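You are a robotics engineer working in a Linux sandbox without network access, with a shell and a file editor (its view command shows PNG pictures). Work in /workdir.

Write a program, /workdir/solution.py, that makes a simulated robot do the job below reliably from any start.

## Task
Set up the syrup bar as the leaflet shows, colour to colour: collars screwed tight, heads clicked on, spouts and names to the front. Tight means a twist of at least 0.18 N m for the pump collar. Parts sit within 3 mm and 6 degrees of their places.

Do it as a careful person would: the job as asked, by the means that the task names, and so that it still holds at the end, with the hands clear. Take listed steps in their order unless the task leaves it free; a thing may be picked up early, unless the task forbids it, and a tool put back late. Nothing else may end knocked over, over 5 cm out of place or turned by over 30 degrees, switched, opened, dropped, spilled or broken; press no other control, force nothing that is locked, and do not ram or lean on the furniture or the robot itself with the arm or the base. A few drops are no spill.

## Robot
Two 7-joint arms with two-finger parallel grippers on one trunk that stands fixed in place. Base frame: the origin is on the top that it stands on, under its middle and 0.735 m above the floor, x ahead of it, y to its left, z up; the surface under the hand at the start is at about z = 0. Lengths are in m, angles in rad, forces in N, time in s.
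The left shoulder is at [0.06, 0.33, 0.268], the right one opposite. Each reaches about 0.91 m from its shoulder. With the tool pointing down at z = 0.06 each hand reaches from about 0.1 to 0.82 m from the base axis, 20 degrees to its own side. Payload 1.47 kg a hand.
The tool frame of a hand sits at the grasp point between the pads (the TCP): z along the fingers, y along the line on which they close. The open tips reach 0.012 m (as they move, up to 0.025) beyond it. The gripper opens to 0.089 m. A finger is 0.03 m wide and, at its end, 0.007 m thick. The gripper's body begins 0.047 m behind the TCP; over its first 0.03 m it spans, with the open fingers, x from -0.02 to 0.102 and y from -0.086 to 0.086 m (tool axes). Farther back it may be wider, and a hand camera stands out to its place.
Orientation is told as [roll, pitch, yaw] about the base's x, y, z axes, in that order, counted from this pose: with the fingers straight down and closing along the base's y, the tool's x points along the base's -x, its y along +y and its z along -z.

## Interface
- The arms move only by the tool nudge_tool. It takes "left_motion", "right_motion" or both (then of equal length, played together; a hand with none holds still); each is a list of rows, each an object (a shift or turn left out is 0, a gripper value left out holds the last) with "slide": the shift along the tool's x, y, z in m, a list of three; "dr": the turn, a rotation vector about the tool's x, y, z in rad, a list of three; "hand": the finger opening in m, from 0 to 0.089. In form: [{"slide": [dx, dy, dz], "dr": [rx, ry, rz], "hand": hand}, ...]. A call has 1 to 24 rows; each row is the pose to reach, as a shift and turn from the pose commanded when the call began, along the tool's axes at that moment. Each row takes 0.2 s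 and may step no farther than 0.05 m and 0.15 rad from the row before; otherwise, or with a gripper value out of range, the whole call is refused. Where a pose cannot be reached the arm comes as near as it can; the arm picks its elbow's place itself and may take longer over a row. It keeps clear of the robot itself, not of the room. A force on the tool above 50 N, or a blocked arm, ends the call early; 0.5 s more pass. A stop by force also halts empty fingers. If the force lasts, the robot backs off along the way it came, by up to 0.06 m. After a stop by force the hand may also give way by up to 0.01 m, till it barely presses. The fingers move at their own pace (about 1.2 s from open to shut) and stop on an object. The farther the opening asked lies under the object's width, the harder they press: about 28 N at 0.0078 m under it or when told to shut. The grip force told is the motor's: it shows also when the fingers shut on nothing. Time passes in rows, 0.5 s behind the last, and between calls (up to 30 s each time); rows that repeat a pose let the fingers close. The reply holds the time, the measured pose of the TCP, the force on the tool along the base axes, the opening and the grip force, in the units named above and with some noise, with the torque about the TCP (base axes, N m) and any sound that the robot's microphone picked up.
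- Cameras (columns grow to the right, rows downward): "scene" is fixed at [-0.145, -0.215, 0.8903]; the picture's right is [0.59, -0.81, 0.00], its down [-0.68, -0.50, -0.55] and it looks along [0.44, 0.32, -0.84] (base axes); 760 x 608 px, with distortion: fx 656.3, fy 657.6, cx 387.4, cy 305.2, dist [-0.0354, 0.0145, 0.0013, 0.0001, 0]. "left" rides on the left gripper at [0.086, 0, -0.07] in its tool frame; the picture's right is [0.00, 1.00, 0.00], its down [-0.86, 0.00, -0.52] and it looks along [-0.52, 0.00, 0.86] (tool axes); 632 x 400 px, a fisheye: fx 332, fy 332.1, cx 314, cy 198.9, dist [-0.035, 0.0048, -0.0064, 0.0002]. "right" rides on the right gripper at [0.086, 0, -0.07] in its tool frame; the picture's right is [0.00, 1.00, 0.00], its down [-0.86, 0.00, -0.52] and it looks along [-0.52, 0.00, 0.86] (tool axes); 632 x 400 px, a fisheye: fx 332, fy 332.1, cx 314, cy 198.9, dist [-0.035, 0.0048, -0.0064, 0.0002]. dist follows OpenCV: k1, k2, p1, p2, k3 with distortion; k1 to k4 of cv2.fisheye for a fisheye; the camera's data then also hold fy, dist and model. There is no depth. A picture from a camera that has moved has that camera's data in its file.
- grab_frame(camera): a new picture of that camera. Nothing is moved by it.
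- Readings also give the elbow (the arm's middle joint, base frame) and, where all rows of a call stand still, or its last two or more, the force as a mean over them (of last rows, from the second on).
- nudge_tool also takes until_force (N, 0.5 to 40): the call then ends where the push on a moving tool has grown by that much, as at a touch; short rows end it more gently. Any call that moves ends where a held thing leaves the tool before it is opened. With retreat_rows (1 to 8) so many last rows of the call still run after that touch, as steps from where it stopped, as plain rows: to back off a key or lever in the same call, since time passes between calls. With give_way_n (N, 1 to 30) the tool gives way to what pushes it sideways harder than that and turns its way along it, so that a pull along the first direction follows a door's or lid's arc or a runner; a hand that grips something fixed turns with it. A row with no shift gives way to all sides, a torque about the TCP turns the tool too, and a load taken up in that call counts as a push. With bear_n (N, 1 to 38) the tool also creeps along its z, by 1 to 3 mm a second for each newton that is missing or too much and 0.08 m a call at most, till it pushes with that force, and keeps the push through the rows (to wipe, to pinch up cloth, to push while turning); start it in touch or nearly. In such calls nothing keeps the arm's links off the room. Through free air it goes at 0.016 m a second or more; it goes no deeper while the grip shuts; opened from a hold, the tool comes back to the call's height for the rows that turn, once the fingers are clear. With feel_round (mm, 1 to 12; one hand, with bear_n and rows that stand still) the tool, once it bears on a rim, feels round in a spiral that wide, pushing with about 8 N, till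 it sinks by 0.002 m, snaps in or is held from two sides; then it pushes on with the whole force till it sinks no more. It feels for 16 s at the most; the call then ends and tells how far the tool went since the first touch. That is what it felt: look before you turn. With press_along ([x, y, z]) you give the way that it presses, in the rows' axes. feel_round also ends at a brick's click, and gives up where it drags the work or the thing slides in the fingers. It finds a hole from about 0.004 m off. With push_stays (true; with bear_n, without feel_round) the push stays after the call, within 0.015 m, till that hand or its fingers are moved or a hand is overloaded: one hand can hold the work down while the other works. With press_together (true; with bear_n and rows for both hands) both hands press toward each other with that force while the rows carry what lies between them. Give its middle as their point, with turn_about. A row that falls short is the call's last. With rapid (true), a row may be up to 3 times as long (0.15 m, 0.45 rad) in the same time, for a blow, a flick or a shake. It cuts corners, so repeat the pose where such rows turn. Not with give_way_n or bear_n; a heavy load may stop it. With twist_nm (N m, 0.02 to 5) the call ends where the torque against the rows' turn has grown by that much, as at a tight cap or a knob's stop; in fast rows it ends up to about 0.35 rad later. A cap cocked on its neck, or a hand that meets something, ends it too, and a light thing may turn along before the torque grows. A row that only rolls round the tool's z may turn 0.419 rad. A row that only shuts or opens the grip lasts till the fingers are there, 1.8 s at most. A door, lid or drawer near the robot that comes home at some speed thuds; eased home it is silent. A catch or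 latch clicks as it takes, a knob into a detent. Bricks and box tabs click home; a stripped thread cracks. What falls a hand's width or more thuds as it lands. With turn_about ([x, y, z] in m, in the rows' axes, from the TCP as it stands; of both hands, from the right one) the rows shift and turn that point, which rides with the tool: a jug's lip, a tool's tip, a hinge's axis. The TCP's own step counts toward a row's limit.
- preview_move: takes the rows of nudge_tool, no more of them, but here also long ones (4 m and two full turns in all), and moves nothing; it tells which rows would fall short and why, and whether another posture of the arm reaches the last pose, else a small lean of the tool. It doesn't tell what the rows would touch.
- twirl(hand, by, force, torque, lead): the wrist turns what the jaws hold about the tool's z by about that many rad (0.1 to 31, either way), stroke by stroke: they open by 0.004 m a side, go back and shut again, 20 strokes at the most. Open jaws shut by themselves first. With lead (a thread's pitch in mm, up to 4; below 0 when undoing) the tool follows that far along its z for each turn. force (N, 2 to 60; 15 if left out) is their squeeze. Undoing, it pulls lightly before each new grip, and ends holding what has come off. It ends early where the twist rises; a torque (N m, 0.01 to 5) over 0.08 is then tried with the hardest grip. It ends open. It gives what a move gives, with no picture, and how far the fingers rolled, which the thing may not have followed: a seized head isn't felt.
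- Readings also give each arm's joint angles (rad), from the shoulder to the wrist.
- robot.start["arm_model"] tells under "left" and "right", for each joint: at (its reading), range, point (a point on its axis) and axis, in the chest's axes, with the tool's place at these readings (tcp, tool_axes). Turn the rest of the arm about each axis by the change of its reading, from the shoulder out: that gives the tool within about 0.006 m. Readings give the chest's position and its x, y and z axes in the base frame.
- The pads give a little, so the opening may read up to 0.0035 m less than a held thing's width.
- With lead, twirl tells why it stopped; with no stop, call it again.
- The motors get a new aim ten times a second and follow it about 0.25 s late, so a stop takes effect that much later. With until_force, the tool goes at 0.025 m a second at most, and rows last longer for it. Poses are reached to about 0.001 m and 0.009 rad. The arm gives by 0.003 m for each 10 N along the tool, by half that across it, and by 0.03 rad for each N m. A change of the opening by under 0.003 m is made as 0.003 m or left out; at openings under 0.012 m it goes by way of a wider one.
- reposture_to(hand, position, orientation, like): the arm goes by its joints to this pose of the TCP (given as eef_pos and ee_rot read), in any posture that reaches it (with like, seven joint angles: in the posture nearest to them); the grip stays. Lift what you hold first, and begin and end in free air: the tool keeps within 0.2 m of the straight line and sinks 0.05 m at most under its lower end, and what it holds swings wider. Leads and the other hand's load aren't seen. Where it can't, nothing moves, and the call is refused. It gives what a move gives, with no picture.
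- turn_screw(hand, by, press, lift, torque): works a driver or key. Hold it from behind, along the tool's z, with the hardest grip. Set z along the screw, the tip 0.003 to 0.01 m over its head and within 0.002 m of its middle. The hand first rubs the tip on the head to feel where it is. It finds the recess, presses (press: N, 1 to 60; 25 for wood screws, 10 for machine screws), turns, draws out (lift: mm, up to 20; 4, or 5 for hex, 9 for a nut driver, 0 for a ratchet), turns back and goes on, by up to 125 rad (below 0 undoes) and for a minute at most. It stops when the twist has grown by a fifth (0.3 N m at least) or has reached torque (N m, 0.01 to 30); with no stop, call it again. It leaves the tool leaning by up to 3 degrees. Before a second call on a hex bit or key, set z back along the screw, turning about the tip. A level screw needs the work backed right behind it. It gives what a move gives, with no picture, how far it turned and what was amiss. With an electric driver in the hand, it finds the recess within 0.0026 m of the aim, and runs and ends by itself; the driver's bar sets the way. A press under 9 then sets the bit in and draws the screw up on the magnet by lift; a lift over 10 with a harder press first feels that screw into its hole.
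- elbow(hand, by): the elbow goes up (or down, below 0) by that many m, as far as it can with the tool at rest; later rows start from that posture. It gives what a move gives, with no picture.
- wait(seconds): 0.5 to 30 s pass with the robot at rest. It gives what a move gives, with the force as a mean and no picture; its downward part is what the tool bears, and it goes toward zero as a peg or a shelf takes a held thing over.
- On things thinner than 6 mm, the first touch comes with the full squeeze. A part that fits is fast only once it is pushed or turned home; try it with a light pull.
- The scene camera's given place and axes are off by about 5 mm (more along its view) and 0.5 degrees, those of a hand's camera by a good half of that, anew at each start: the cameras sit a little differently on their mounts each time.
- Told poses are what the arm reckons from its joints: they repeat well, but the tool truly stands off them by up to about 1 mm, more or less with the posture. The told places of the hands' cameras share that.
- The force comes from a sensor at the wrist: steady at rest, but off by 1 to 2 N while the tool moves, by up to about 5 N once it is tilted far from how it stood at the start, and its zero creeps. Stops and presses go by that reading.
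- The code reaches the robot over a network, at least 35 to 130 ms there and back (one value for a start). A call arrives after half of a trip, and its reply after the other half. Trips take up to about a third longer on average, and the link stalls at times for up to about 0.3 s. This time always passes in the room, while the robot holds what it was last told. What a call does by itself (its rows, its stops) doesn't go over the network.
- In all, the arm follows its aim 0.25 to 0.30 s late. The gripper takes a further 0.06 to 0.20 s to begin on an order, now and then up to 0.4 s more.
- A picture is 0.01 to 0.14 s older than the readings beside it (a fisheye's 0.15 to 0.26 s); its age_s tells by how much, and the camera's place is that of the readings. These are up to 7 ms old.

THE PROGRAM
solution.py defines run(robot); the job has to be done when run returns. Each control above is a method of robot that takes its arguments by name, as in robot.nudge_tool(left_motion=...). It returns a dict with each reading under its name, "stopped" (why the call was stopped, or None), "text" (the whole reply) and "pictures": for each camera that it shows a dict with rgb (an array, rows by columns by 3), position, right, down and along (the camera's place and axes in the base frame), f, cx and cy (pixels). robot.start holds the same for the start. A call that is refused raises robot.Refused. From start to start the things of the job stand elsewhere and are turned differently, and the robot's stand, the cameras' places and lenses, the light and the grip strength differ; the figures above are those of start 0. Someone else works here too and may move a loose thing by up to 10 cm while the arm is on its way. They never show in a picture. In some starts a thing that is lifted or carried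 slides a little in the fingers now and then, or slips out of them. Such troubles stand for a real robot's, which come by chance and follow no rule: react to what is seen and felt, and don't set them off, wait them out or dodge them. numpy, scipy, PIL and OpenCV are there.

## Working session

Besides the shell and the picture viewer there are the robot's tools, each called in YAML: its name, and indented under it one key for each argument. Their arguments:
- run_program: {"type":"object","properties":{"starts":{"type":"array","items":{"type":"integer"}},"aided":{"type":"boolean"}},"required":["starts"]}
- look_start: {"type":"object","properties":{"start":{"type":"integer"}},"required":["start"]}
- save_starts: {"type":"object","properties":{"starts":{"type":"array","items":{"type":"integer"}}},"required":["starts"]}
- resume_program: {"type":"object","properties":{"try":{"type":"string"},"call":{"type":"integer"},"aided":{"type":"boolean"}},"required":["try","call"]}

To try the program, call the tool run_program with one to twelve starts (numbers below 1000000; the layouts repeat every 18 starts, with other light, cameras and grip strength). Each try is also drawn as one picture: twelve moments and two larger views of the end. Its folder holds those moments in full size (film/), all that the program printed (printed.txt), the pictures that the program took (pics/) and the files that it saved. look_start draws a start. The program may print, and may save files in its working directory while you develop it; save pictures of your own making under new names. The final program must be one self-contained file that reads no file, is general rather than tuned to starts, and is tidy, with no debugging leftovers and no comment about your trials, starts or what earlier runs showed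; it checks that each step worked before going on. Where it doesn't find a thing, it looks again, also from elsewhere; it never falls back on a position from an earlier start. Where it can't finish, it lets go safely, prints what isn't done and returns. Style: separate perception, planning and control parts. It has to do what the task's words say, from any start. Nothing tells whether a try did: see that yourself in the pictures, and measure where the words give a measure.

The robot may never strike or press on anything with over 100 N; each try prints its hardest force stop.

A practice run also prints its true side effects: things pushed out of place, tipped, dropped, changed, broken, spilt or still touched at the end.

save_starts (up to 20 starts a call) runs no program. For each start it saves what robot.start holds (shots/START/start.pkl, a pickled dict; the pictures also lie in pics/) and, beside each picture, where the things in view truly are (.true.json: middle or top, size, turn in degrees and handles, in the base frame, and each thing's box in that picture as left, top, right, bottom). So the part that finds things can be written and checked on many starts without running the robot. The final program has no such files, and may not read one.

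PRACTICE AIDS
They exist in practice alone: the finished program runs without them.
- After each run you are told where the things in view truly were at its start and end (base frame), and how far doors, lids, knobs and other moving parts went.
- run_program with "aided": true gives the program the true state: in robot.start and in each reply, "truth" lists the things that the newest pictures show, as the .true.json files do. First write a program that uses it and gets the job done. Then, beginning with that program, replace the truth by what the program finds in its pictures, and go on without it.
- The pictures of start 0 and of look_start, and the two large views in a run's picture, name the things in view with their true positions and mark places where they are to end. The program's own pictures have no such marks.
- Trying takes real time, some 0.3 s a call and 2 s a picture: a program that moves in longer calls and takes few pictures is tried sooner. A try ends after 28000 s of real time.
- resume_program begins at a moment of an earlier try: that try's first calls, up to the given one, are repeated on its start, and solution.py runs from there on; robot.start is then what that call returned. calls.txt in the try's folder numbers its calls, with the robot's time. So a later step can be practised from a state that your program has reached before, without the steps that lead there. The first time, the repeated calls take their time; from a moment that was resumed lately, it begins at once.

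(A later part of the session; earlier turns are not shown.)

run_program:
  starts: [293,294,295,296,297,298,299,300,301,302,303,304]

```text
start 293: the program ran to its end; ended at 1936 s after 1110 calls; force stops 0; side effects: none; picture: runs/053_start293/film.png
truly, at the start (base frame, m): syrup caddy middle [0.262, 0.148, 0.02], turned 169.0 degrees; yellow syrup bottle middle [0.266, 0.473, 0.061], turned -173.0 degrees; yellow syrup pump middle [0.401, 0.292, 0.088], turned -64.0 degrees; yellow name card middle [0.474, -0.219, 0.028], turned -111.0 degrees; red syrup bottle middle [0.383, 0.509, 0.061], turned 25.0 degrees; red syrup pump middle [0.348, 0.404, 0.088], turned -64.0 degrees; red name card middle [0.445, -0.293, 0.028], turned -111.0 degrees; green syrup bottle middle [0.163, -0.051, 0.061], turned -8.0 degrees; green syrup pump middle [0.375, 0.348, 0.088], turned -64.0 degrees; green name card middle [0.503, -0.144, 0.028], turned -111.0 degrees; pump collar middle [0.312, -0.097, 0.009], turned -99.0 degrees; yellow pump head middle [0.284, -0.236, 0.012], turned -80.0 degrees; pump collar middle [0.172, -0.143, 0.009], turned -40.0 degrees; red pump head middle [0.382, -0.011, 0.012], turned 177.0 degrees; pump collar middle [0.17, -0.221, 0.009], turned -125.0 degrees; green pump head middle [0.292, -0.165, 0.012], turned -94.0 degrees
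truly, at the end (base frame, m): syrup caddy middle [0.265, 0.147, 0.02], turned 147.0 degrees; yellow syrup bottle middle [0.323, 0.087, 0.075], turned 57.0 degrees; yellow syrup pump middle [0.323, 0.088, 0.104], turned -99.0 degrees; yellow name card middle [0.474, -0.219, 0.028], turned -111.0 degrees; red syrup bottle middle [0.255, 0.131, 0.075], turned -33.0 degrees; red syrup pump middle [0.255, 0.131, 0.104], turned -102.0 degrees; red name card middle [0.445, -0.293, 0.028], turned -111.0 degrees; green syrup bottle middle [0.188, 0.176, 0.075], turned 57.0 degrees; green syrup pump middle [0.188, 0.176, 0.104], turned -127.0 degrees; green name card middle [0.503, -0.144, 0.028], turned -111.0 degrees; pump collar middle [0.323, 0.087, 0.132], turned -79.0 degrees; yellow pump head middle [0.284, -0.236, 0.012], turned -80.0 degrees; pump collar middle [0.255, 0.131, 0.132], turned -17.0 degrees; red pump head middle [0.382, -0.011, 0.012], turned 177.0 degrees; pump collar middle [0.07, -0.247, 0.009], turned -140.0 degrees; green pump head middle [0.292, -0.165, 0.012], turned -94.0 degrees
Trouble: the left hand did not get through: stopped in row 4 (left hand): the held thing left the tool; the commanded pose is now the measured one
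Trouble: the left hand did not get through: stopped in row 6 (left hand): the held thing left the tool; the commanded pose is now the measured one
Trouble: out of sight or reach: green collar
Trouble: out of sight or reach: green collar
Trouble: out of sight or reach: green collar
Trouble: out of sight or reach: green collar
Trouble: the left hand did not get through: out of reach
Trouble: out of sight or reach: green collar
Trouble: out of sight or reach: green collar
Trouble: out of sight or reach: green collar
Trouble: out of sight or reach: green collar
Trouble: out of sight or reach: green collar
Trouble: out of sight or reach: green collar
Giving up: the next part could not be fitted
Not done: green collar, yellow head, red head, green head, yellow card, red card, green card

start 294: the program ran to its end; ended at 1121 s after 567 calls; force stops 0; side effects: none; picture: runs/053_start294/film.png
truly, at the start (base frame, m): syrup caddy middle [0.386, 0.176, 0.02], turned -86.0 degrees; yellow syrup bottle middle [0.214, 0.212, 0.061], turned -67.0 degrees; yellow syrup pump middle [0.469, 0.396, 0.088], turned -99.0 degrees; yellow name card middle [0.44, -0.103, 0.028], turned -97.0 degrees; red syrup bottle middle [0.37, 0.649, 0.061], turned 130.0 degrees; red syrup pump middle [0.489, 0.518, 0.088], turned -99.0 degrees; red name card middle [0.43, -0.182, 0.028], turned -97.0 degrees; green syrup bottle middle [0.23, 0.094, 0.061], turned 8.0 degrees; green syrup pump middle [0.479, 0.457, 0.088], turned -99.0 degrees; green name card middle [0.45, -0.023, 0.028], turned -97.0 degrees; pump collar middle [0.214, 0.019, 0.009], turned -99.0 degrees; yellow pump head middle [0.256, -0.125, 0.012], turned -86.0 degrees; pump collar middle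 [0.216, -0.062, 0.009], turned -76.0 degrees; red pump head middle [0.354, -0.007, 0.012], turned -86.0 degrees; pump collar middle [0.271, -0.181, 0.009], turned 88.0 degrees; green pump head middle [0.299, -0.07, 0.012], turned -80.0 degrees
truly, at the end (base frame, m): syrup caddy middle [0.386, 0.176, 0.02], turned -86.0 degrees; yellow syrup bottle middle [0.398, 0.258, 0.075], turned 96.0 degrees; yellow syrup pump middle [0.398, 0.257, 0.104], turned -124.0 degrees; yellow name card middle [0.342, 0.252, 0.047], turned -85.0 degrees; red syrup bottle middle [0.404, 0.178, 0.075], turned 95.0 degrees; red syrup pump middle [0.404, 0.177, 0.104], turned -153.0 degrees; red name card middle [0.349, 0.173, 0.047], turned -86.0 degrees; green syrup bottle middle [0.411, 0.098, 0.075], turned 6.0 degrees; green syrup pump middle [0.41, 0.098, 0.104], turned -123.0 degrees; green name card middle [0.353, 0.093, 0.047], turned -86.0 degrees; pump collar middle [0.398, 0.258, 0.132], turned -68.0 degrees; yellow pump head middle [0.382, 0.256, 0.18], turned -86.0 degrees; pump collar middle [0.404, 0.178, 0.132], turned -81.0 degrees; red pump head middle [0.388, 0.177, 0.18], turned -87.0 degrees; pump collar middle [0.411, 0.098, 0.132], turned 108.0 degrees; green pump head middle [0.394, 0.096, 0.18], turned -85.0 degrees
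Trouble: not where it was: red collar
The syrup bar is set up.

start 295: the program ran to its end; ended at 1356 s after 647 calls; force stops 0; side effects: none; picture: runs/053_start295/film.png
truly, at the start (base frame, m): syrup caddy middle [0.232, 0.178, 0.02], turned -172.0 degrees; yellow syrup bottle middle [0.068, 0.465, 0.061], turned 132.0 degrees; yellow syrup pump middle [0.403, 0.315, 0.088], turned -94.0 degrees; yellow name card middle [0.395, -0.065, 0.028], turned -91.0 degrees; red syrup bottle middle [0.277, 0.338, 0.061], turned -45.0 degrees; red syrup pump middle [0.412, 0.439, 0.088], turned -94.0 degrees; red name card middle [0.394, -0.145, 0.028], turned -91.0 degrees; green syrup bottle middle [0.349, 0.609, 0.061], turned -79.0 degrees; green syrup pump middle [0.408, 0.377, 0.088], turned -94.0 degrees; green name card middle [0.396, 0.015, 0.028], turned -91.0 degrees; pump collar middle [0.213, 0.052, 0.009], turned -113.0 degrees; yellow pump head middle [0.178, -0.181, 0.012], turned -89.0 degrees; pump collar middle [0.205, -0.044, 0.009], turned -80.0 degrees; red pump head middle [0.307, 0.013, 0.012], turned -107.0 degrees; pump collar middle [0.132, -0.044, 0.009], turned -79.0 degrees; green pump head middle [0.317, -0.125, 0.012], turned -108.0 degrees
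truly, at the end (base frame, m): syrup caddy middle [0.278, 0.176, 0.02], turned 145.0 degrees; yellow syrup bottle middle [0.334, 0.115, 0.075], turned 56.0 degrees; yellow syrup pump middle [0.334, 0.115, 0.104], turned 171.0 degrees; yellow name card middle [0.365, 0.16, 0.047], turned 145.0 degrees; red syrup bottle middle [0.268, 0.161, 0.075], turned -125.0 degrees; red syrup pump middle [0.268, 0.16, 0.104], turned -161.0 degrees; red name card middle [0.3, 0.207, 0.047], turned 145.0 degrees; green syrup bottle middle [0.202, 0.206, 0.075], turned 147.0 degrees; green syrup pump middle [0.202, 0.206, 0.104], turned -94.0 degrees; green name card middle [0.234, 0.253, 0.047], turned 145.0 degrees; pump collar middle [0.202, 0.206, 0.132], turned -160.0 degrees; yellow pump head middle [0.343, 0.128, 0.18], turned 145.0 degrees; pump collar middle [0.334, 0.115, 0.132], turned -69.0 degrees; red pump head middle [0.277, 0.173, 0.181], turned 146.0 degrees; pump collar middle [0.268, 0.161, 0.132], turned -65.0 degrees; green pump head middle [0.211, 0.219, 0.18], turned 147.0 degrees
Trouble: the yellow pump seems to have slipped in the fingers
The syrup bar is set up.

start 296: the program ran to its end; ended at 1290 s after 656 calls; force stops 0; side effects: none; picture: runs/053_start296/film.png
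truly, at the start (base frame, m): syrup caddy middle [0.259, 0.145, 0.02], turned 9.0 degrees; yellow syrup bottle middle [0.143, 0.459, 0.061], turned 160.0 degrees; yellow syrup pump middle [0.345, 0.433, 0.088], turned -83.0 degrees; yellow name card middle [0.395, -0.041, 0.028], turned -79.0 degrees; red syrup bottle middle [0.225, 0.263, 0.061], turned 141.0 degrees; red syrup pump middle [0.331, 0.557, 0.088], turned -83.0 degrees; red name card middle [0.41, -0.12, 0.028], turned -79.0 degrees; green syrup bottle middle [0.548, 0.451, 0.061], turned 142.0 degrees; green syrup pump middle [0.338, 0.495, 0.088], turned -83.0 degrees; green name card middle [0.38, 0.037, 0.028], turned -79.0 degrees; pump collar middle [0.162, 0.024, 0.009], turned -63.0 degrees; yellow pump head middle [0.284, -0.142, 0.012], turned -119.0 degrees; pump collar middle [0.116, -0.062, 0.009], turned -56.0 degrees; red pump head middle [0.31, -0.01, 0.012], turned -65.0 degrees; pump collar middle [0.192, -0.097, 0.009], turned 91.0 degrees; green pump head middle [0.305, -0.07, 0.012], turned -98.0 degrees
truly, at the end (base frame, m): syrup caddy middle [0.259, 0.145, 0.02], turned 9.0 degrees; yellow syrup bottle middle [0.178, 0.151, 0.075], turned -81.0 degrees; yellow syrup pump middle [0.178, 0.151, 0.104], turned 146.0 degrees; yellow name card middle [0.187, 0.096, 0.047], turned 9.0 degrees; red syrup bottle middle [0.257, 0.163, 0.075], turned 99.0 degrees; red syrup pump middle [0.257, 0.163, 0.104], turned -162.0 degrees; red name card middle [0.265, 0.107, 0.047], turned 8.0 degrees; green syrup bottle middle [0.335, 0.175, 0.075], turned 9.0 degrees; green syrup pump middle [0.336, 0.175, 0.104], turned -134.0 degrees; green name card middle [0.343, 0.121, 0.047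], turned 9.0 degrees; pump collar middle [0.178, 0.151, 0.132], turned 1.0 degrees; yellow pump head middle [0.18, 0.136, 0.18], turned 10.0 degrees; pump collar middle [0.257, 0.163, 0.132], turned -60.0 degrees; red pump head middle [0.26, 0.148, 0.18], turned 8.0 degrees; pump collar middle [0.335, 0.175, 0.132], turned 121.0 degrees; green pump head middle [0.338, 0.159, 0.181], turned 8.0 degrees
Trouble: the green bottle seems to have slipped in the fingers
Trouble: the red bottle does not sit well
Trouble: the yellow pump seems to have slipped in the fingers
The syrup bar is set up.

start 297: the program ran to its end; ended at 1220 s after 606 calls; force stops 0; side effects: none; picture: runs/053_start297/film.png
truly, at the start (base frame, m): syrup caddy middle [0.167, 0.083, 0.02], turned 105.0 degrees; yellow syrup bottle middle [0.397, 0.005, 0.061], turned -120.0 degrees; yellow syrup pump middle [0.451, 0.224, 0.088], turned -89.0 degrees; yellow name card middle [0.443, -0.165, 0.028], turned -93.0 degrees; red syrup bottle middle [0.348, 0.092, 0.061], turned 30.0 degrees; red syrup pump middle [0.448, 0.348, 0.088], turned -89.0 degrees; red name card middle [0.439, -0.245, 0.028], turned -93.0 degrees; green syrup bottle middle [0.296, 0.557, 0.061], turned -105.0 degrees; green syrup pump middle [0.449, 0.286, 0.088], turned -89.0 degrees; green name card middle [0.447, -0.085, 0.028], turned -93.0 degrees; pump collar middle [0.304, -0.018, 0.009], turned -103.0 degrees; yellow pump head middle [0.285, -0.232, 0.012], turned -102.0 degrees; pump collar middle [0.182, -0.16, 0.009], turned -97.0 degrees; red pump head middle [0.225, -0.088, 0.012], turned -88.0 degrees; pump collar middle [0.193, -0.261, 0.009], turned 167.0 degrees; green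 pump head middle [0.31, -0.082, 0.012], turned -99.0 degrees
truly, at the end (base frame, m): syrup caddy middle [0.167, 0.083, 0.02], turned 105.0 degrees; yellow syrup bottle middle [0.171, 0.002, 0.075], turned -164.0 degrees; yellow syrup pump middle [0.171, 0.002, 0.104], turned -136.0 degrees; yellow name card middle [0.225, 0.016, 0.047], turned 105.0 degrees; red syrup bottle middle [0.15, 0.078, 0.075], turned 17.0 degrees; red syrup pump middle [0.15, 0.078, 0.104], turned -161.0 degrees; red name card middle [0.203, 0.092, 0.047], turned 105.0 degrees; green syrup bottle middle [0.13, 0.155, 0.075], turned -164.0 degrees; green syrup pump middle [0.13, 0.155, 0.104], turned -73.0 degrees; green name card middle [0.183, 0.171, 0.047], turned 104.0 degrees; pump collar middle [0.13, 0.155, 0.132], turned -93.0 degrees; yellow pump head middle [0.186, 0.006, 0.18], turned 106.0 degrees; pump collar middle [0.171, 0.002, 0.132], turned -146.0 degrees; red pump head middle [0.165, 0.082, 0.18], turned 105.0 degrees; pump collar middle [0.15, 0.078, 0.132], turned 82.0 degrees; green pump head middle [0.145, 0.159, 0.18], turned 105.0 degrees
Trouble: the right hand did not get through: out of reach
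Trouble: not where it was: red head
Trouble: the green card seems to have slipped in the fingers
The syrup bar is set up.

start 298: the program ran to its end; ended at 1187 s after 584 calls; force stops 0; side effects: none; picture: runs/053_start298/film.png
truly, at the start (base frame, m): syrup caddy middle [0.328, 0.317, 0.02], turned 180.0 degrees; yellow syrup bottle middle [0.162, 0.457, 0.061], turned -175.0 degrees; yellow syrup pump middle [0.349, 0.431, 0.088], turned -99.0 degrees; yellow name card middle [0.467, -0.092, 0.028], turned -89.0 degrees; red syrup bottle middle [0.172, 0.629, 0.061], turned -72.0 degrees; red syrup pump middle [0.368, 0.553, 0.088], turned -99.0 degrees; red name card middle [0.469, -0.172, 0.028], turned -89.0 degrees; green syrup bottle middle [0.434, 0.134, 0.061], turned 50.0 degrees; green syrup pump middle [0.359, 0.492, 0.088], turned -99.0 degrees; green name card middle [0.466, -0.012, 0.028], turned -89.0 degrees; pump collar middle [0.162, 0.162, 0.009], turned -55.0 degrees; yellow pump head middle [0.272, -0.061, 0.012], turned 12.0 degrees; pump collar middle [0.236, 0.054, 0.009], turned -92.0 degrees; red pump head middle [0.348, 0.081, 0.012], turned -79.0 degrees; pump collar middle [0.181, -0.048, 0.009], turned -70.0 degrees; green pump head middle [0.346, 0.016, 0.012], turned -77.0 degrees
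truly, at the end (base frame, m): syrup caddy middle [0.328, 0.317, 0.02], turned 180.0 degrees; yellow syrup bottle middle [0.408, 0.298, 0.075], turned 91.0 degrees; yellow syrup pump middle [0.408, 0.298, 0.104], turned -129.0 degrees; yellow name card middle [0.408, 0.353, 0.047], turned 180.0 degrees; red syrup bottle middle [0.328, 0.299, 0.075], turned -179.0 degrees; red syrup pump middle [0.328, 0.299, 0.104], turned -130.0 degrees; red name card middle [0.328, 0.356, 0.047], turned 180.0 degrees; green syrup bottle middle [0.247, 0.3, 0.075], turned -1.0 degrees; green syrup pump middle [0.248, 0.3, 0.104], turned -99.0 degrees; green name card middle [0.247, 0.357, 0.047], turned 180.0 degrees; pump collar middle [0.408, 0.298, 0.132], turned -1.0 degrees; yellow pump head middle [0.408, 0.314, 0.18], turned 179.0 degrees; pump collar middle [0.247, 0.3, 0.132], turned -39.0 degrees; red pump head middle [0.328, 0.315, 0.18], turned -180.0 degrees; pump collar middle [0.328, 0.299, 0.132], turned -23.0 degrees; green pump head middle [0.247, 0.316, 0.18], turned -180.0 degrees
The syrup bar is set up.

start 299: the program ran to its end; ended at 1377 s after 679 calls; force stops 0; side effects: none; picture: runs/053_start299/film.png
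truly, at the start (base frame, m): syrup caddy middle [0.293, 0.17, 0.02], turned 172.0 degrees; yellow syrup bottle middle [0.205, 0.355, 0.061], turned 58.0 degrees; yellow syrup pump middle [0.375, 0.333, 0.088], turned -83.0 degrees; yellow name card middle [0.437, -0.081, 0.028], turned -77.0 degrees; red syrup bottle middle [0.461, 0.46, 0.061], turned 98.0 degrees; red syrup pump middle [0.361, 0.456, 0.088], turned -83.0 degrees; red name card middle [0.454, -0.159, 0.028], turned -77.0 degrees; green syrup bottle middle [0.149, 0.543, 0.061], turned -122.0 degrees; green syrup pump middle [0.368, 0.394, 0.088], turned -83.0 degrees; green name card middle [0.419, -0.003, 0.028], turned -77.0 degrees; pump collar middle [0.256, 0.031, 0.009], turned 63.0 degrees; yellow pump head middle [0.337, -0.213, 0.012], turned -54.0 degrees; pump collar middle [0.14, -0.056, 0.009], turned -124.0 degrees; red pump head middle [0.27, -0.051, 0.012], turned -133.0 degrees; pump collar middle [0.229, -0.199, 0.009], turned -80.0 degrees; green pump head middle [0.354, -0.083, 0.012], turned -113.0 degrees
truly, at the end (base frame, m): syrup caddy middle [0.248, 0.154, 0.02], turned 146.0 degrees; yellow syrup bottle middle [0.304, 0.094, 0.075], turned 57.0 degrees; yellow syrup pump middle [0.304, 0.093, 0.104], turned -115.0 degrees; yellow name card middle [0.335, 0.14, 0.047], turned 145.0 degrees; red syrup bottle middle [0.237, 0.138, 0.075], turned -33.0 degrees; red syrup pump middle [0.237, 0.138, 0.104], turned -145.0 degrees; red name card middle [0.27, 0.185, 0.047], turned 145.0 degrees; green syrup bottle middle [0.172, 0.184, 0.075], turned 146.0 degrees; green syrup pump middle [0.172, 0.184, 0.104], turned -144.0 degrees; green name card middle [0.202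, 0.23, 0.047], turned 146.0 degrees; pump collar middle [0.237, 0.138, 0.132], turned 103.0 degrees; yellow pump head middle [0.313, 0.106, 0.18], turned 146.0 degrees; pump collar middle [0.304, 0.094, 0.132], turned -105.0 degrees; red pump head middle [0.246, 0.151, 0.18], turned 145.0 degrees; pump collar middle [0.172, 0.184, 0.132], turned 173.0 degrees; green pump head middle [0.181, 0.197, 0.18], turned 147.0 degrees
Trouble: not where it was: caddy
The syrup bar is set up.

start 300: the program ran to its end; ended at 1519 s after 784 calls; force stops 1, the hardest at 50 N; side effects: none; picture: runs/053_start300/film.png
truly, at the start (base frame, m): syrup caddy middle [0.322, 0.123, 0.02], turned -79.0 degrees; yellow syrup bottle middle [0.138, 0.088, 0.061], turned -113.0 degrees; yellow syrup pump middle [0.341, 0.36, 0.088], turned -101.0 degrees; yellow name card middle [0.389, -0.143, 0.028], turned -93.0 degrees; red syrup bottle middle [0.111, 0.198, 0.061], turned -52.0 degrees; red syrup pump middle [0.364, 0.482, 0.088], turned -101.0 degrees; red name card middle [0.385, -0.223, 0.028], turned -93.0 degrees; green syrup bottle middle [0.227, 0.312, 0.061], turned 49.0 degrees; green syrup pump middle [0.352, 0.421, 0.088], turned -101.0 degrees; green name card middle [0.394, -0.064, 0.028], turned -93.0 degrees; pump collar middle [0.192, -0.032, 0.009], turned -109.0 degrees; yellow pump head middle [0.184, -0.118, 0.012], turned -90.0 degrees; pump collar middle [0.084, -0.064, 0.009], turned -84.0 degrees; red pump head middle [0.265, -0.079, 0.012], turned -42.0 degrees; pump collar middle [0.073, -0.131, 0.009], turned -52.0 degrees; green pump head middle [0.261, -0.177, 0.012], turned -111.0 degrees
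truly, at the end (base frame, m): syrup caddy middle [0.322, 0.123, 0.02], turned -79.0 degrees; yellow syrup bottle middle [0.325, 0.204, 0.075], turned -77.0 degrees; yellow syrup pump middle [0.325, 0.205, 0.104], turned -121.0 degrees; yellow name card middle [0.269, 0.195, 0.047], turned -79.0 degrees; red syrup bottle middle [0.34, 0.127, 0.075], turned 101.0 degrees; red syrup pump middle [0.34, 0.127, 0.104], turned -179.0 degrees; red name card middle [0.284, 0.116, 0.047], turned -79.0 degrees; green syrup bottle middle [0.355, 0.048, 0.075], turned 11.0 degrees; green syrup pump middle [0.355, 0.048, 0.104], turned -154.0 degrees; green name card middle [0.301, 0.037, 0.047], turned -79.0 degrees; pump collar middle [0.325, 0.204, 0.132], turned -74.0 degrees; yellow pump head middle [0.309, 0.202, 0.18], turned -80.0 degrees; pump collar middle [0.34, 0.127, 0.132], turned -83.0 degrees; red pump head middle [0.325, 0.124, 0.18], turned -79.0 degrees; pump collar middle [0.355, 0.048, 0.132], turned -50.0 degrees; green pump head middle [0.339, 0.045, 0.18], turned -80.0 degrees
Trouble: the right hand did not get through: stopped in row 5 (right hand): the held thing left the tool; the commanded pose is now the measured one
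Trouble: the green bottle has left the fingers
Trouble: not where it was: yellow head
Trouble: the spout of the red head is not to the front
Trouble: the spout of the green head is not to the front
Trouble: the spout of the yellow head is not to the front
The syrup bar is set up.

start 301: the program ran to its end; ended at 1150 s after 585 calls; force stops 0; side effects: none; picture: runs/053_start301/film.png
truly, at the start (base frame, m): syrup caddy middle [0.32, 0.038, 0.02], turned 9.0 degrees; yellow syrup bottle middle [0.173, 0.236, 0.061], turned 159.0 degrees; yellow syrup pump middle [0.401, 0.267, 0.088], turned -110.0 degrees; yellow name card middle [0.419, -0.199, 0.028], turned -91.0 degrees; red syrup bottle middle [0.558, 0.338, 0.061], turned 87.0 degrees; red syrup pump middle [0.443, 0.384, 0.088], turned -110.0 degrees; red name card middle [0.417, -0.279, 0.028], turned -91.0 degrees; green syrup bottle middle [0.37, 0.178, 0.061], turned 133.0 degrees; green syrup pump middle [0.422, 0.325, 0.088], turned -110.0 degrees; green name card middle [0.421, -0.119, 0.028], turned -91.0 degrees; pump collar middle [0.123, 0.013, 0.009], turned -95.0 degrees; yellow pump head middle [0.348, -0.262, 0.012], turned -106.0 degrees; pump collar middle [0.183, -0.165, 0.009], turned -128.0 degrees; red pump head middle [0.352, -0.099, 0.012], turned -94.0 degrees; pump collar middle [0.201, -0.293, 0.009], turned -131.0 degrees; green pump head middle [0.239, -0.096, 0.012], turned -65.0 degrees
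truly, at the end (base frame, m): syrup caddy middle [0.32, 0.038, 0.02], turned 9.0 degrees; yellow syrup bottle middle [0.239, 0.044, 0.075], turned -171.0 degrees; yellow syrup pump middle [0.239, 0.044, 0.104], turned -156.0 degrees; yellow name card middle [0.247, -0.012, 0.047], turned 9.0 degrees; red syrup bottle middle [0.318, 0.056, 0.075], turned 100.0 degrees; red syrup pump middle [0.317, 0.057, 0.104], turned -160.0 degrees; red name card middle [0.327, 0.0, 0.047], turned 9.0 degrees; green syrup bottle middle [0.397, 0.068, 0.075], turned 100.0 degrees; green syrup pump middle [0.397, 0.068, 0.104], turned -100.0 degrees; green name card middle [0.405, 0.012, 0.047], turned 9.0 degrees; pump collar middle [0.239, 0.044, 0.132], turned -126.0 degrees; yellow pump head middle [0.241, 0.028, 0.18], turned 8.0 degrees; pump collar middle [0.397, 0.068, 0.132], turned -124.0 degrees; red pump head middle [0.319, 0.041, 0.18], turned 8.0 degrees; pump collar middle [0.318, 0.056, 0.132], turned -170.0 degrees; green pump head middle [0.399, 0.052, 0.18], turned 9.0 degrees
The syrup bar is set up.

start 302: the program ran to its end; ended at 1202 s after 620 calls; force stops 0; side effects: none; picture: runs/053_start302/film.png
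truly, at the start (base frame, m): syrup caddy middle [0.313, 0.18, 0.02], turned 126.0 degrees; yellow syrup bottle middle [0.223, 0.363, 0.061], turned -1.0 degrees; yellow syrup pump middle [0.368, 0.392, 0.088], turned -85.0 degrees; yellow name card middle [0.421, -0.127, 0.028], turned -87.0 degrees; red syrup bottle middle [0.119, 0.173, 0.061], turned -153.0 degrees; red syrup pump middle [0.357, 0.516, 0.088], turned -85.0 degrees; red name card middle [0.425, -0.207, 0.028], turned -87.0 degrees; green syrup bottle middle [0.271, 0.586, 0.061], turned 128.0 degrees; green syrup pump middle [0.362, 0.454, 0.088], turned -85.0 degrees; green name card middle [0.418, -0.047, 0.028], turned -87.0 degrees; pump collar middle [0.118, 0.09, 0.009], turned -101.0 degrees; yellow pump head middle [0.348, -0.164, 0.012], turned 127.0 degrees; pump collar middle [0.203, -0.091, 0.009], turned -75.0 degrees; red pump head middle [0.181, -0.012, 0.012], turned -170.0 degrees; pump collar middle [0.271, -0.208, 0.009], turned -118.0 degrees; green pump head middle [0.276, -0.059, 0.012], turned -67.0 degrees
truly, at the end (base frame, m): syrup caddy middle [0.274, 0.159, 0.02], turned 127.0 degrees; yellow syrup bottle middle [0.308, 0.084, 0.075], turned -144.0 degrees; yellow syrup pump middle [0.307, 0.084, 0.104], turned -139.0 degrees; yellow name card middle [0.352, 0.118, 0.047], turned 127.0 degrees; red syrup bottle middle [0.259, 0.148, 0.075], turned -143.0 degrees; red syrup pump middle [0.259, 0.148, 0.104], turned -161.0 degrees; red name card middle [0.303, 0.181, 0.047], turned 127.0 degrees; green syrup bottle middle [0.211, 0.212, 0.075], turned 37.0 degrees; green syrup pump middle [0.212, 0.212, 0.104], turned 160.0 degrees; green name card middle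 [0.258, 0.247, 0.047], turned 127.0 degrees; pump collar middle [0.259, 0.148, 0.132], turned -19.0 degrees; yellow pump head middle [0.32, 0.094, 0.18], turned 126.0 degrees; pump collar middle [0.308, 0.084, 0.132], turned -78.0 degrees; red pump head middle [0.271, 0.157, 0.18], turned 127.0 degrees; pump collar middle [0.211, 0.212, 0.132], turned -179.0 degrees; green pump head middle [0.224, 0.222, 0.18], turned 126.0 degrees
Trouble: the green pump seems to have slipped in the fingers
Trouble: not where it was: yellow head
The syrup bar is set up.

start 303: the program ran to its end; ended at 1106 s after 563 calls; force stops 0; side effects: none; picture: runs/053_start303/film.png
truly, at the start (base frame, m): syrup caddy middle [0.319, 0.216, 0.02], turned -18.0 degrees; yellow syrup bottle middle [0.263, 0.367, 0.061], turned -1.0 degrees; yellow syrup pump middle [0.352, 0.416, 0.088], turned -90.0 degrees; yellow name card middle [0.448, -0.033, 0.028], turned -78.0 degrees; red syrup bottle middle [0.2, 0.541, 0.061], turned -102.0 degrees; red syrup pump middle [0.351, 0.54, 0.088], turned -90.0 degrees; red name card middle [0.464, -0.111, 0.028], turned -78.0 degrees; green syrup bottle middle [0.412, 0.627, 0.061], turned 28.0 degrees; green syrup pump middle [0.352, 0.478, 0.088], turned -90.0 degrees; green name card middle [0.432, 0.046, 0.028], turned -78.0 degrees; pump collar middle [0.224, 0.026, 0.009], turned -77.0 degrees; yellow pump head middle [0.263, -0.049, 0.012], turned -67.0 degrees; pump collar middle [0.116, 0.032, 0.009], turned -86.0 degrees; red pump head middle [0.324, 0.069, 0.012], turned -94.0 degrees; pump collar middle [0.16, -0.11, 0.009], turned -59.0 degrees; green pump head middle [0.356, -0.055, 0.012], turned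 -109.0 degrees
truly, at the end (base frame, m): syrup caddy middle [0.319, 0.216, 0.02], turned -18.0 degrees; yellow syrup bottle middle [0.249, 0.257, 0.075], turned -18.0 degrees; yellow syrup pump middle [0.249, 0.258, 0.104], turned -168.0 degrees; yellow name card middle [0.232, 0.205, 0.047], turned -18.0 degrees; red syrup bottle middle [0.325, 0.233, 0.075], turned 162.0 degrees; red syrup pump middle [0.325, 0.233, 0.104], turned -139.0 degrees; red name card middle [0.307, 0.18, 0.047], turned -18.0 degrees; green syrup bottle middle [0.401, 0.208, 0.075], turned -18.0 degrees; green syrup pump middle [0.401, 0.209, 0.104], turned -135.0 degrees; green name card middle [0.384, 0.156, 0.047], turned -18.0 degrees; pump collar middle [0.401, 0.208, 0.132], turned -45.0 degrees; yellow pump head middle [0.244, 0.243, 0.18], turned -17.0 degrees; pump collar middle [0.325, 0.233, 0.132], turned -143.0 degrees; red pump head middle [0.32, 0.218, 0.18], turned -18.0 degrees; pump collar middle [0.249, 0.257, 0.132], turned 60.0 degrees; green pump head middle [0.396, 0.194, 0.18], turned -18.0 degrees
Trouble: the yellow pump seems to have slipped in the fingers
The syrup bar is set up.

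start 304: the program ran to its end; ended at 1193 s after 591 calls; force stops 0; side effects: none; picture: runs/053_start304/film.png
truly, at the start (base frame, m): syrup caddy middle [0.347, 0.164, 0.02], turned -88.0 degrees; yellow syrup bottle middle [0.318, 0.468, 0.061], turned -37.0 degrees; yellow syrup pump middle [0.428, 0.349, 0.088], turned -120.0 degrees; yellow name card middle [0.428, -0.123, 0.028], turned -103.0 degrees; red syrup bottle middle [0.233, 0.477, 0.061], turned -43.0 degrees; red syrup pump middle [0.491, 0.456, 0.088], turned -120.0 degrees; red name card middle [0.41, -0.202, 0.028], turned -103.0 degrees; green syrup bottle middle [0.205, 0.201, 0.061], turned -159.0 degrees; green syrup pump middle [0.46, 0.402, 0.088], turned -120.0 degrees; green name card middle [0.445, -0.045, 0.028], turned -103.0 degrees; pump collar middle [0.163, 0.014, 0.009], turned -69.0 degrees; yellow pump head middle [0.293, -0.159, 0.012], turned -75.0 degrees; pump collar middle [0.17, -0.052, 0.009], turned -10.0 degrees; red pump head middle [0.331, -0.031, 0.012], turned -115.0 degrees; pump collar middle [0.214, -0.192, 0.009], turned -121.0 degrees; green pump head middle [0.235, -0.073, 0.012], turned -119.0 degrees
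truly, at the end (base frame, m): syrup caddy middle [0.347, 0.164, 0.02], turned -88.0 degrees; yellow syrup bottle middle [0.363, 0.244, 0.075], turned -88.0 degrees; yellow syrup pump middle [0.363, 0.244, 0.104], turned -147.0 degrees; yellow name card middle [0.306, 0.243, 0.047], turned -88.0 degrees; red syrup bottle middle [0.365, 0.164, 0.075], turned -178.0 degrees; red syrup pump middle [0.366, 0.164, 0.104], turned -179.0 degrees; red name card middle [0.309, 0.163, 0.047], turned -88.0 degrees; green syrup bottle middle [0.368, 0.084, 0.075], turned -177.0 degrees; green syrup pump middle [0.368, 0.084, 0.104], turned 149.0 degrees; green name card middle [0.311, 0.083, 0.047], turned -88.0 degrees; pump collar middle [0.363, 0.244, 0.132], turned -80.0 degrees; yellow pump head middle [0.347, 0.244, 0.18], turned -89.0 degrees; pump collar middle [0.365, 0.164, 0.132], turned 14.0 degrees; red pump head middle [0.35, 0.163, 0.18], turned -89.0 degrees; pump collar middle [0.368, 0.084, 0.132], turned -73.0 degrees; green pump head middle [0.352, 0.083, 0.18], turned -89.0 degrees
Trouble: the green pump seems to have slipped in the fingers
Trouble: not where it was: red head
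The syrup bar is set up.
```

View /workdir/runs/053_start293/film.png

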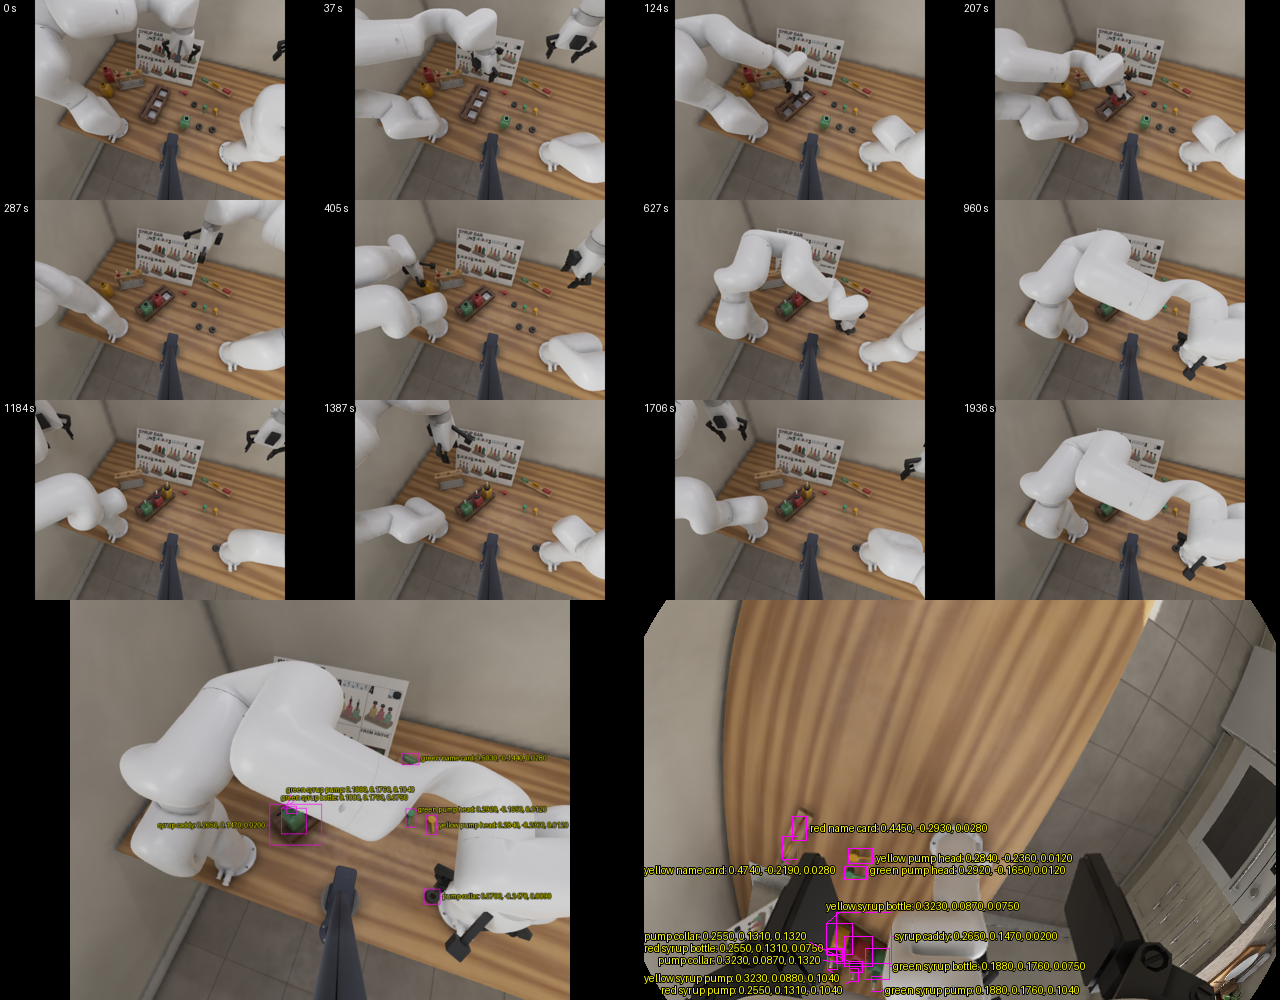

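```bash
cd /workdir; diff solution.py runs/053_start304/solution.py && echo "same as tested"; awk '{print $4}' runs/053_start293/calls.txt | cut -c1 | tr -d '\n' | fold -w 100 | cat -n; echo; grep -n "def plan_haul" -A32 src/fa_rescue.py; head -40 x12.py
```

```text
same as tested
     1	nnrwgrrwgrwgrwgrwgrwgrrwgrwgrrrwgrwgrwgrrrrnrwgnwgnwgnnnnnrwgrrrrwgnrwgnwgnwgnnnrrrrwgnwgnnnnwgnnrrr
     2	rwgnwgnwgnnnrrrrrrrwgnwgnnnnwgnrrrrrrrwgnwgnwgnnnwnwnrwgrwgrwgrwgrwgrwgrrrrwgrwgrwgrwgrwgrnnwgnrnnwg
     3	nrnnwgnnrwgnwgnwgnnnnrrwgnwgnnnnwgnnnrwgnwgnwgnnnrwgnwgnnnnnwgnrwgnwgnwgnnnrrwgnwgnnnnnwgnrwgnwgnwgn
     4	nnrwgnwgnnnnnwgnnrrrrwgnwgnwgnnnrwgnwgnnntnnwgnnrrrwgnwgnwgnnnrrrrwgnwgnnntnnwgnrrrrrrwgnwgnwgnnnwnw
     5	nrrrrrrwgrwgrwgrwgrwgrrrrwgrwgrwgrwgrwgrwgrrrnnwgrrrrrrrnnwgwwrrrrrrwgrwgrwgrwgrwgrrrrwgrwgrwgrwgrwg
     6	rwgrrrnnwgrrrrrrrrnnnwgwwrrrrrrwgrwgrwgrwgrwgrrrrwgrwgrwgrwgrwgrwgrrrnnwgrrrrrrnnwgwwrrrrrrwgrwgrwgr
     7	wgrwgrrrrwgrwgrwgrwgrwgrwgrrrnnwgnrrrrrrrrnnnwgwwrrrrrrwgrwgrwgrwgrwgrrrrwgrwgrwgrwgrwgrwgrrrnnwgrrr
     8	rrrrrnwwrrrrrrwgrwgrwgrwgrwgrrrrwgrwgrwgrwgrwgrwgrrrnnwgrrrrrrnnwgwwrrrrrrwgrwgrwgrwgrwgrrrrwgrwgrwg
     9	rwgrwgrwgrrrnnwgrrrrrrrrnnnwgwwrrrrrrwgrwgrwgrwgrwgrrrrwgrwgrwgrwgrwgrwgrrrnnwgnrrrrrrrrnnnwgwwrrrrr
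    10	rwgrwgrwgrwgrwgrrrrwgrwgrwgrwgrwgrwgrrrnnwgrrrrrrnnwgwwrrrrrrwgrwgrwgrwgrwgrrrrwgrwgrwgrwgrwgrwgrrrn
    11	nwgrrrrrrrrnnnwgwwrrrrrrwgrwgrwgrwgrwgrrrrwgrwgrwgrwgrwgrwgrrrnnwgrrrrrrnnwgwwww
82:def plan_haul(part, things, now):
83-    """Any way, even askew, to lift a hemmed-in part so that it can be laid on a free spot; or None."""
84-    things = [each for each in things if each is not part]
85-    offers = [(grip, grasp @ turn_about(grip.pad, (roll, 0, 0)), dict.fromkeys(SIDES, 4 * abs(roll)))
86-              for grip in RESCUES[part.kind] + HAULS[part.kind] for grasp, _ in grasps_of(grip)
87-              for roll in (0, -0.25, 0.25, -0.5, 0.5)]
88-    slanting = [(grip._replace(run_in=RUN_IN), grasp, prices) for grip, grasp, prices in offers]
89-    return cheapest_pick(part, offers, things, now, 0.6) or cheapest_pick(part, slanting, things, now, 0.6)
90-
91-
92-class Meeting(NamedTuple):
93-    price: float
94-    grip: Grip              # of the hand that takes the part
95-    grasp: np.ndarray
96-    postures: dict          # for each side, from the part back to the stand-off
97-
98-
99-def plan_meeting(grasps, things):
100-    """The price and both arms' postures for holding a part in the air with these grasps, one for each side."""
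101-    between = unit(grasps['right'][:3, 2] - grasps['left'][:3, 2])
102-    facing = pose_of(turn=Rotation.align_vectors([(0, 1, 0)], [between])[0].as_matrix())
103-    prices, postures, fingers = 0.0, {}, finger_balls(WIDE_OPEN)
104-    for side in SIDES:
105-        tools = np.array([[backed(place @ facing @ shifted(grasps[side], -grasps['left'][:3, 3]), back)
106-                           for back in np.linspace(0, STAND_OFF, 3)] for place in MEETING_PLACES])
107-        postures[side], price = Space(side, things, fingers).rate(tools)
108-        looks_up = 1.5 * ramp(tools[:, 0, 2, :3] @ CAMERA_AXIS, -0.6, 0.6) + 2 * ramp(tools[:, 0, 2, 2], 0, 0.5)
109-        wrist_flipped = postures[side][..., 5].min(1) < 0.3
110-        prices = prices + price + looks_up + 3 * wrist_flipped
111-    for k in np.argsort(prices)[:np.isfinite(prices).sum()]:
112-        left, right = (np.column_stack(arm_balls(side, postures[side][k, 0]))[LINK_BALLS[:, 0] < TOOL]
113-                       for side in SIDES)
114-        if gaps_between(left[:, :3], left[:, 3], right).min() > 0.04:
from uc import *
import time
now={h:high_posture(h,0,.3,.4) for h in SIDES}
for name,S,p in load_cases():
    t0=time.time(); r=plan_rescue(p,S.seat(p),S.things,now); t=plan_haul(p,S.things,now)
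    print(name,bool(r),t and (round(t.price,1),t.pick.side,t.grip.width,t.grip.run_in),round(time.time()-t0))
```

```bash
cd /workdir && cat uc.py; sed -n 1,20p src/fa_rescue.py; grep -n "def cheapest_pick" -A24 src/fa_rescue.py; cat dbg268.py; sed -n '385,402p;700,712p' runs/053_start293/calls.txt | tr '\n' ';'; python3 pc.py 3 .75 053_start293:447 053_start293:458 053_start293:697 053_start293:706 053_start293:390 053_start293:393 2>&1 | tail -1
```

```text
"""collect unreachable cases: uc.py run:pic:colour:kind ..."""
from dv import *
import re
def scene_of(r):
    S=Scene()
    for t,u in zip(S.things,r['things']): t.pose=u[2]
    return S
def top(S,p,extra=(),R=.2,px=500):
    im=np.full((px,px,3),235,np.uint8); c=carry(p.pose,p.corners).mean(0)
    f=lambda P:np.round(np.c_[-(P[:,1]-c[1]),-(P[:,0]-c[0])]/R*px/2+px/2).astype(np.int32)
    col={'red':(0,0,220),'green':(0,160,0),'yellow':(0,190,220),'black':(0,0,0)}
    for t in S.things:
        if t.pose is None: continue
        for s in t.solids: cv2.polylines(im,[cv2.convexHull(f(carry(t.pose,s.corners)))],True,(255,0,255) if t is p else col.get(s.paint,(130,110,90)),2 if t is p else 1)
    for b in FEET: cv2.circle(im,tuple(f(b[None,:3])[0].tolist()),int(b[3]/R*px/2),(255,0,0),1)
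    cv2.putText(im,f'{p} {(c*1000).round()} {np.degrees(tilt_of(p.pose)):.0f}',(5,15),0,.5,(0,0,0),1); cv2.rectangle(im,(0,0),(px-1,px-1),(0,0,0)); return im
def load_cases(f='cases.pkl'):
    for name,poses,i in pickle.load(open(f,'rb')) if os.path.exists(f) else []:
        S=Scene()
        for t,P in zip(S.things,poses): t.pose=P
        yield name,S,S.things[i]
if __name__=='__main__':
    C=pickle.load(open('cases.pkl','rb')) if os.path.exists('cases.pkl') else []; ims=[]
    for a in sys.argv[1:]:
        run,n,col,kind=a.split(':'); n=int(n); R={r['n']:r for r in runviews(run)}; S=scene_of(R[n]); p=S.parts[kind][col]
        line=[l for l in open(f'runs/{run}/log.txt') if f' p{n} ' in l and f'found {col} {kind}' in l][0]
        L=open(f'runs/{run}/log.txt').read().split(line)[0]; spot=np.array(re.findall(rf'spot {col} {kind} \[(.*?)\]',L)[-1].split(),float)
        S.recognise(p,spot,[rv(R[k]) for k in (n-2,n-1,n)])
        C.append((a,[t.pose for t in S.things],S.things.index(p))); ims.append(top(S,p))
    pickle.dump(C,open('cases.pkl','wb')); mont(ims,'v/a.png',4,False,.8)


# ======================================================================================
# Planning: taking up a fallen part and righting it from hand to hand
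# ======================================================================================

PASS_PRICE = 3.0
STAND_OFF = 0.11        # from this far back a hand comes to a part that the other holds
RUN_IN = 0.06           # and from this far to one that lies under something
MEETING_PLACES = [pose_of(at, (pitch, 0, yaw)) @ pose_of(turn=(0, roll + 0.1, 0))
                  for at in ((0.28, 0, 0.36), (0.34, 0, 0.42))
                  for pitch, yaw, roll in itertools.product((0, -0.5, 0.5), (0, -0.5, 0.5), ROUND)]


def hand_balls(grip, grasp):
    """Balls in a part's frame that cover a hand as it closes on it, with room to spare round its body."""
    wrist = [(0, 0, z, 0.046) for z in (-0.17, -0.21)]
    body = np.vstack([LINK_BALLS[LINK_BALLS[:, 0] == TOOL, 1:], wrist]) + [0, 0, 0, 0.012]
    balls = np.vstack([body, finger_balls(grip.width), finger_balls(grip.opening)])
    return np.column_stack([carry(grasp, balls[:, :3]), balls[:, 3]])
57:def cheapest_pick(part, offers, things, now, askew):
58-    """The best of the offers (a grip, a grasp and its price for each side) that a hand can take up, or None."""
59-    picks = []
60-    for grip, grasp, prices in offers:
61-        tool, loads = part.pose @ grasp, [load_balls(part, inverse(grasp))]
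62-        if tool[2, 2] < -0.55 and abs(tool[2, 1]) < askew and lowest_fingertip(tool, grip.width) > -0.0012:
63-            picks += [Transfer(way.price + prices[way.side] + 5 * abs(tool[2, 1]), part, grip, grasp, way)
64-                      for way in reaches([tool], things, finger_balls(grip.opening), loads, run_in=grip.run_in)]
65-    roomy = (pick for pick in sorted(picks, key=lambda pick: pick.price)
66-             if np.isfinite(pick.price) and has_room(pick.pick, things, finger_balls(pick.grip.opening), now))
67-    for pick in itertools.islice(roomy, 10):
68-        if plan_travel(pick.pick.side, pick.pick.postures, things, finger_balls(pick.grip.opening), now):
69-            return pick
70-    return None
71-
72-
73-def plan_rescue(part, seat, things, now):
74-    """The best way to take up a part, however it lies, so that it can be passed on to its seat; or None."""
75-    things = [each for each in things if each is not part]
76-    grips, grasps, _, _ = rescue_grasps(part.kind)
77-    onward = prices_to_seat(part, seat, things, now)
78-    prices = [{side: onward[side][k] for side in SIDES} for k in range(len(grips))]
79-    return cheapest_pick(part, zip(grips, grasps, prices), things, now, 0.3)
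80-
81-
def _resume(j):
    S=j.scene
    for t,p in zip(S.things,pickle.load(open('/workdir/pre268.pkl','rb'))):
        t.pose=p
        if S.is_seated(t): j.done.add(t)
    H=j.hands; views=[]
    for lo in LOOKOUTS[:3]+LOOKOUTS[-4:]: views+=H.look_from(*lo)
    body=[t for t in S.loose if t.pose is not None and t.kind!='pump']
    adjust(body,views,S.things,ON_ITS_FOOT,[a.mount for a in H.arms.values()])
    S.place_stand('card'); DBG.survey(H); H.survey=lambda:None
    j.assemble(KINDS[:3])
    for colour,leans,run_in in (('red',(-.75,),0),('green',(.55,),.06)):
        head=S.parts['head'][colour]; g=HAULS['head'][-1]._replace(leans=leans,run_in=run_in)
        t=cheapest_pick(head,[(g,x,dict.fromkeys(SIDES,0)) for x,_ in grasps_of(g)],S.others(head),H.now(),.6)
        DBG.say('forced',colour,bool(t))
        if t: j.persist(lambda:H.put_back(H.pick(t)),tries=1); H.recover(); H.search()
DBG.resume=_resume
385 834.9 s reposture_to;386 837.2 s reposture_to;387 838.2 s wait;388 838.3 s grab_frame;389 847.7 s nudge_tool;390 848.8 s wait;391 848.9 s grab_frame;392 851.5 s nudge_tool;393 852.6 s wait;394 852.7 s grab_frame;395 854.7 s nudge_tool;396 856.5 s nudge_tool;397 858.1 s nudge_tool;398 859.2 s wait;399 860.4 s nudge_tool;400 861.4 s wait;401 862.6 s nudge_tool;402 864.4 s reposture_to;700 1329.5 s reposture_to;701 1331.3 s reposture_to;702 1333.8 s reposture_to;703 1334.8 s reposture_to;704 1335.8 s reposture_to;705 1337.0 s reposture_to;706 1338.3 s nudge_tool;707 1339.4 s wait;708 1340.5 s wait;709 1342.8 s reposture_to;710 1344.4 s reposture_to;711 1346.0 s reposture_to;712 1347.8 s reposture_to;ValueError: 447 is not in list
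```

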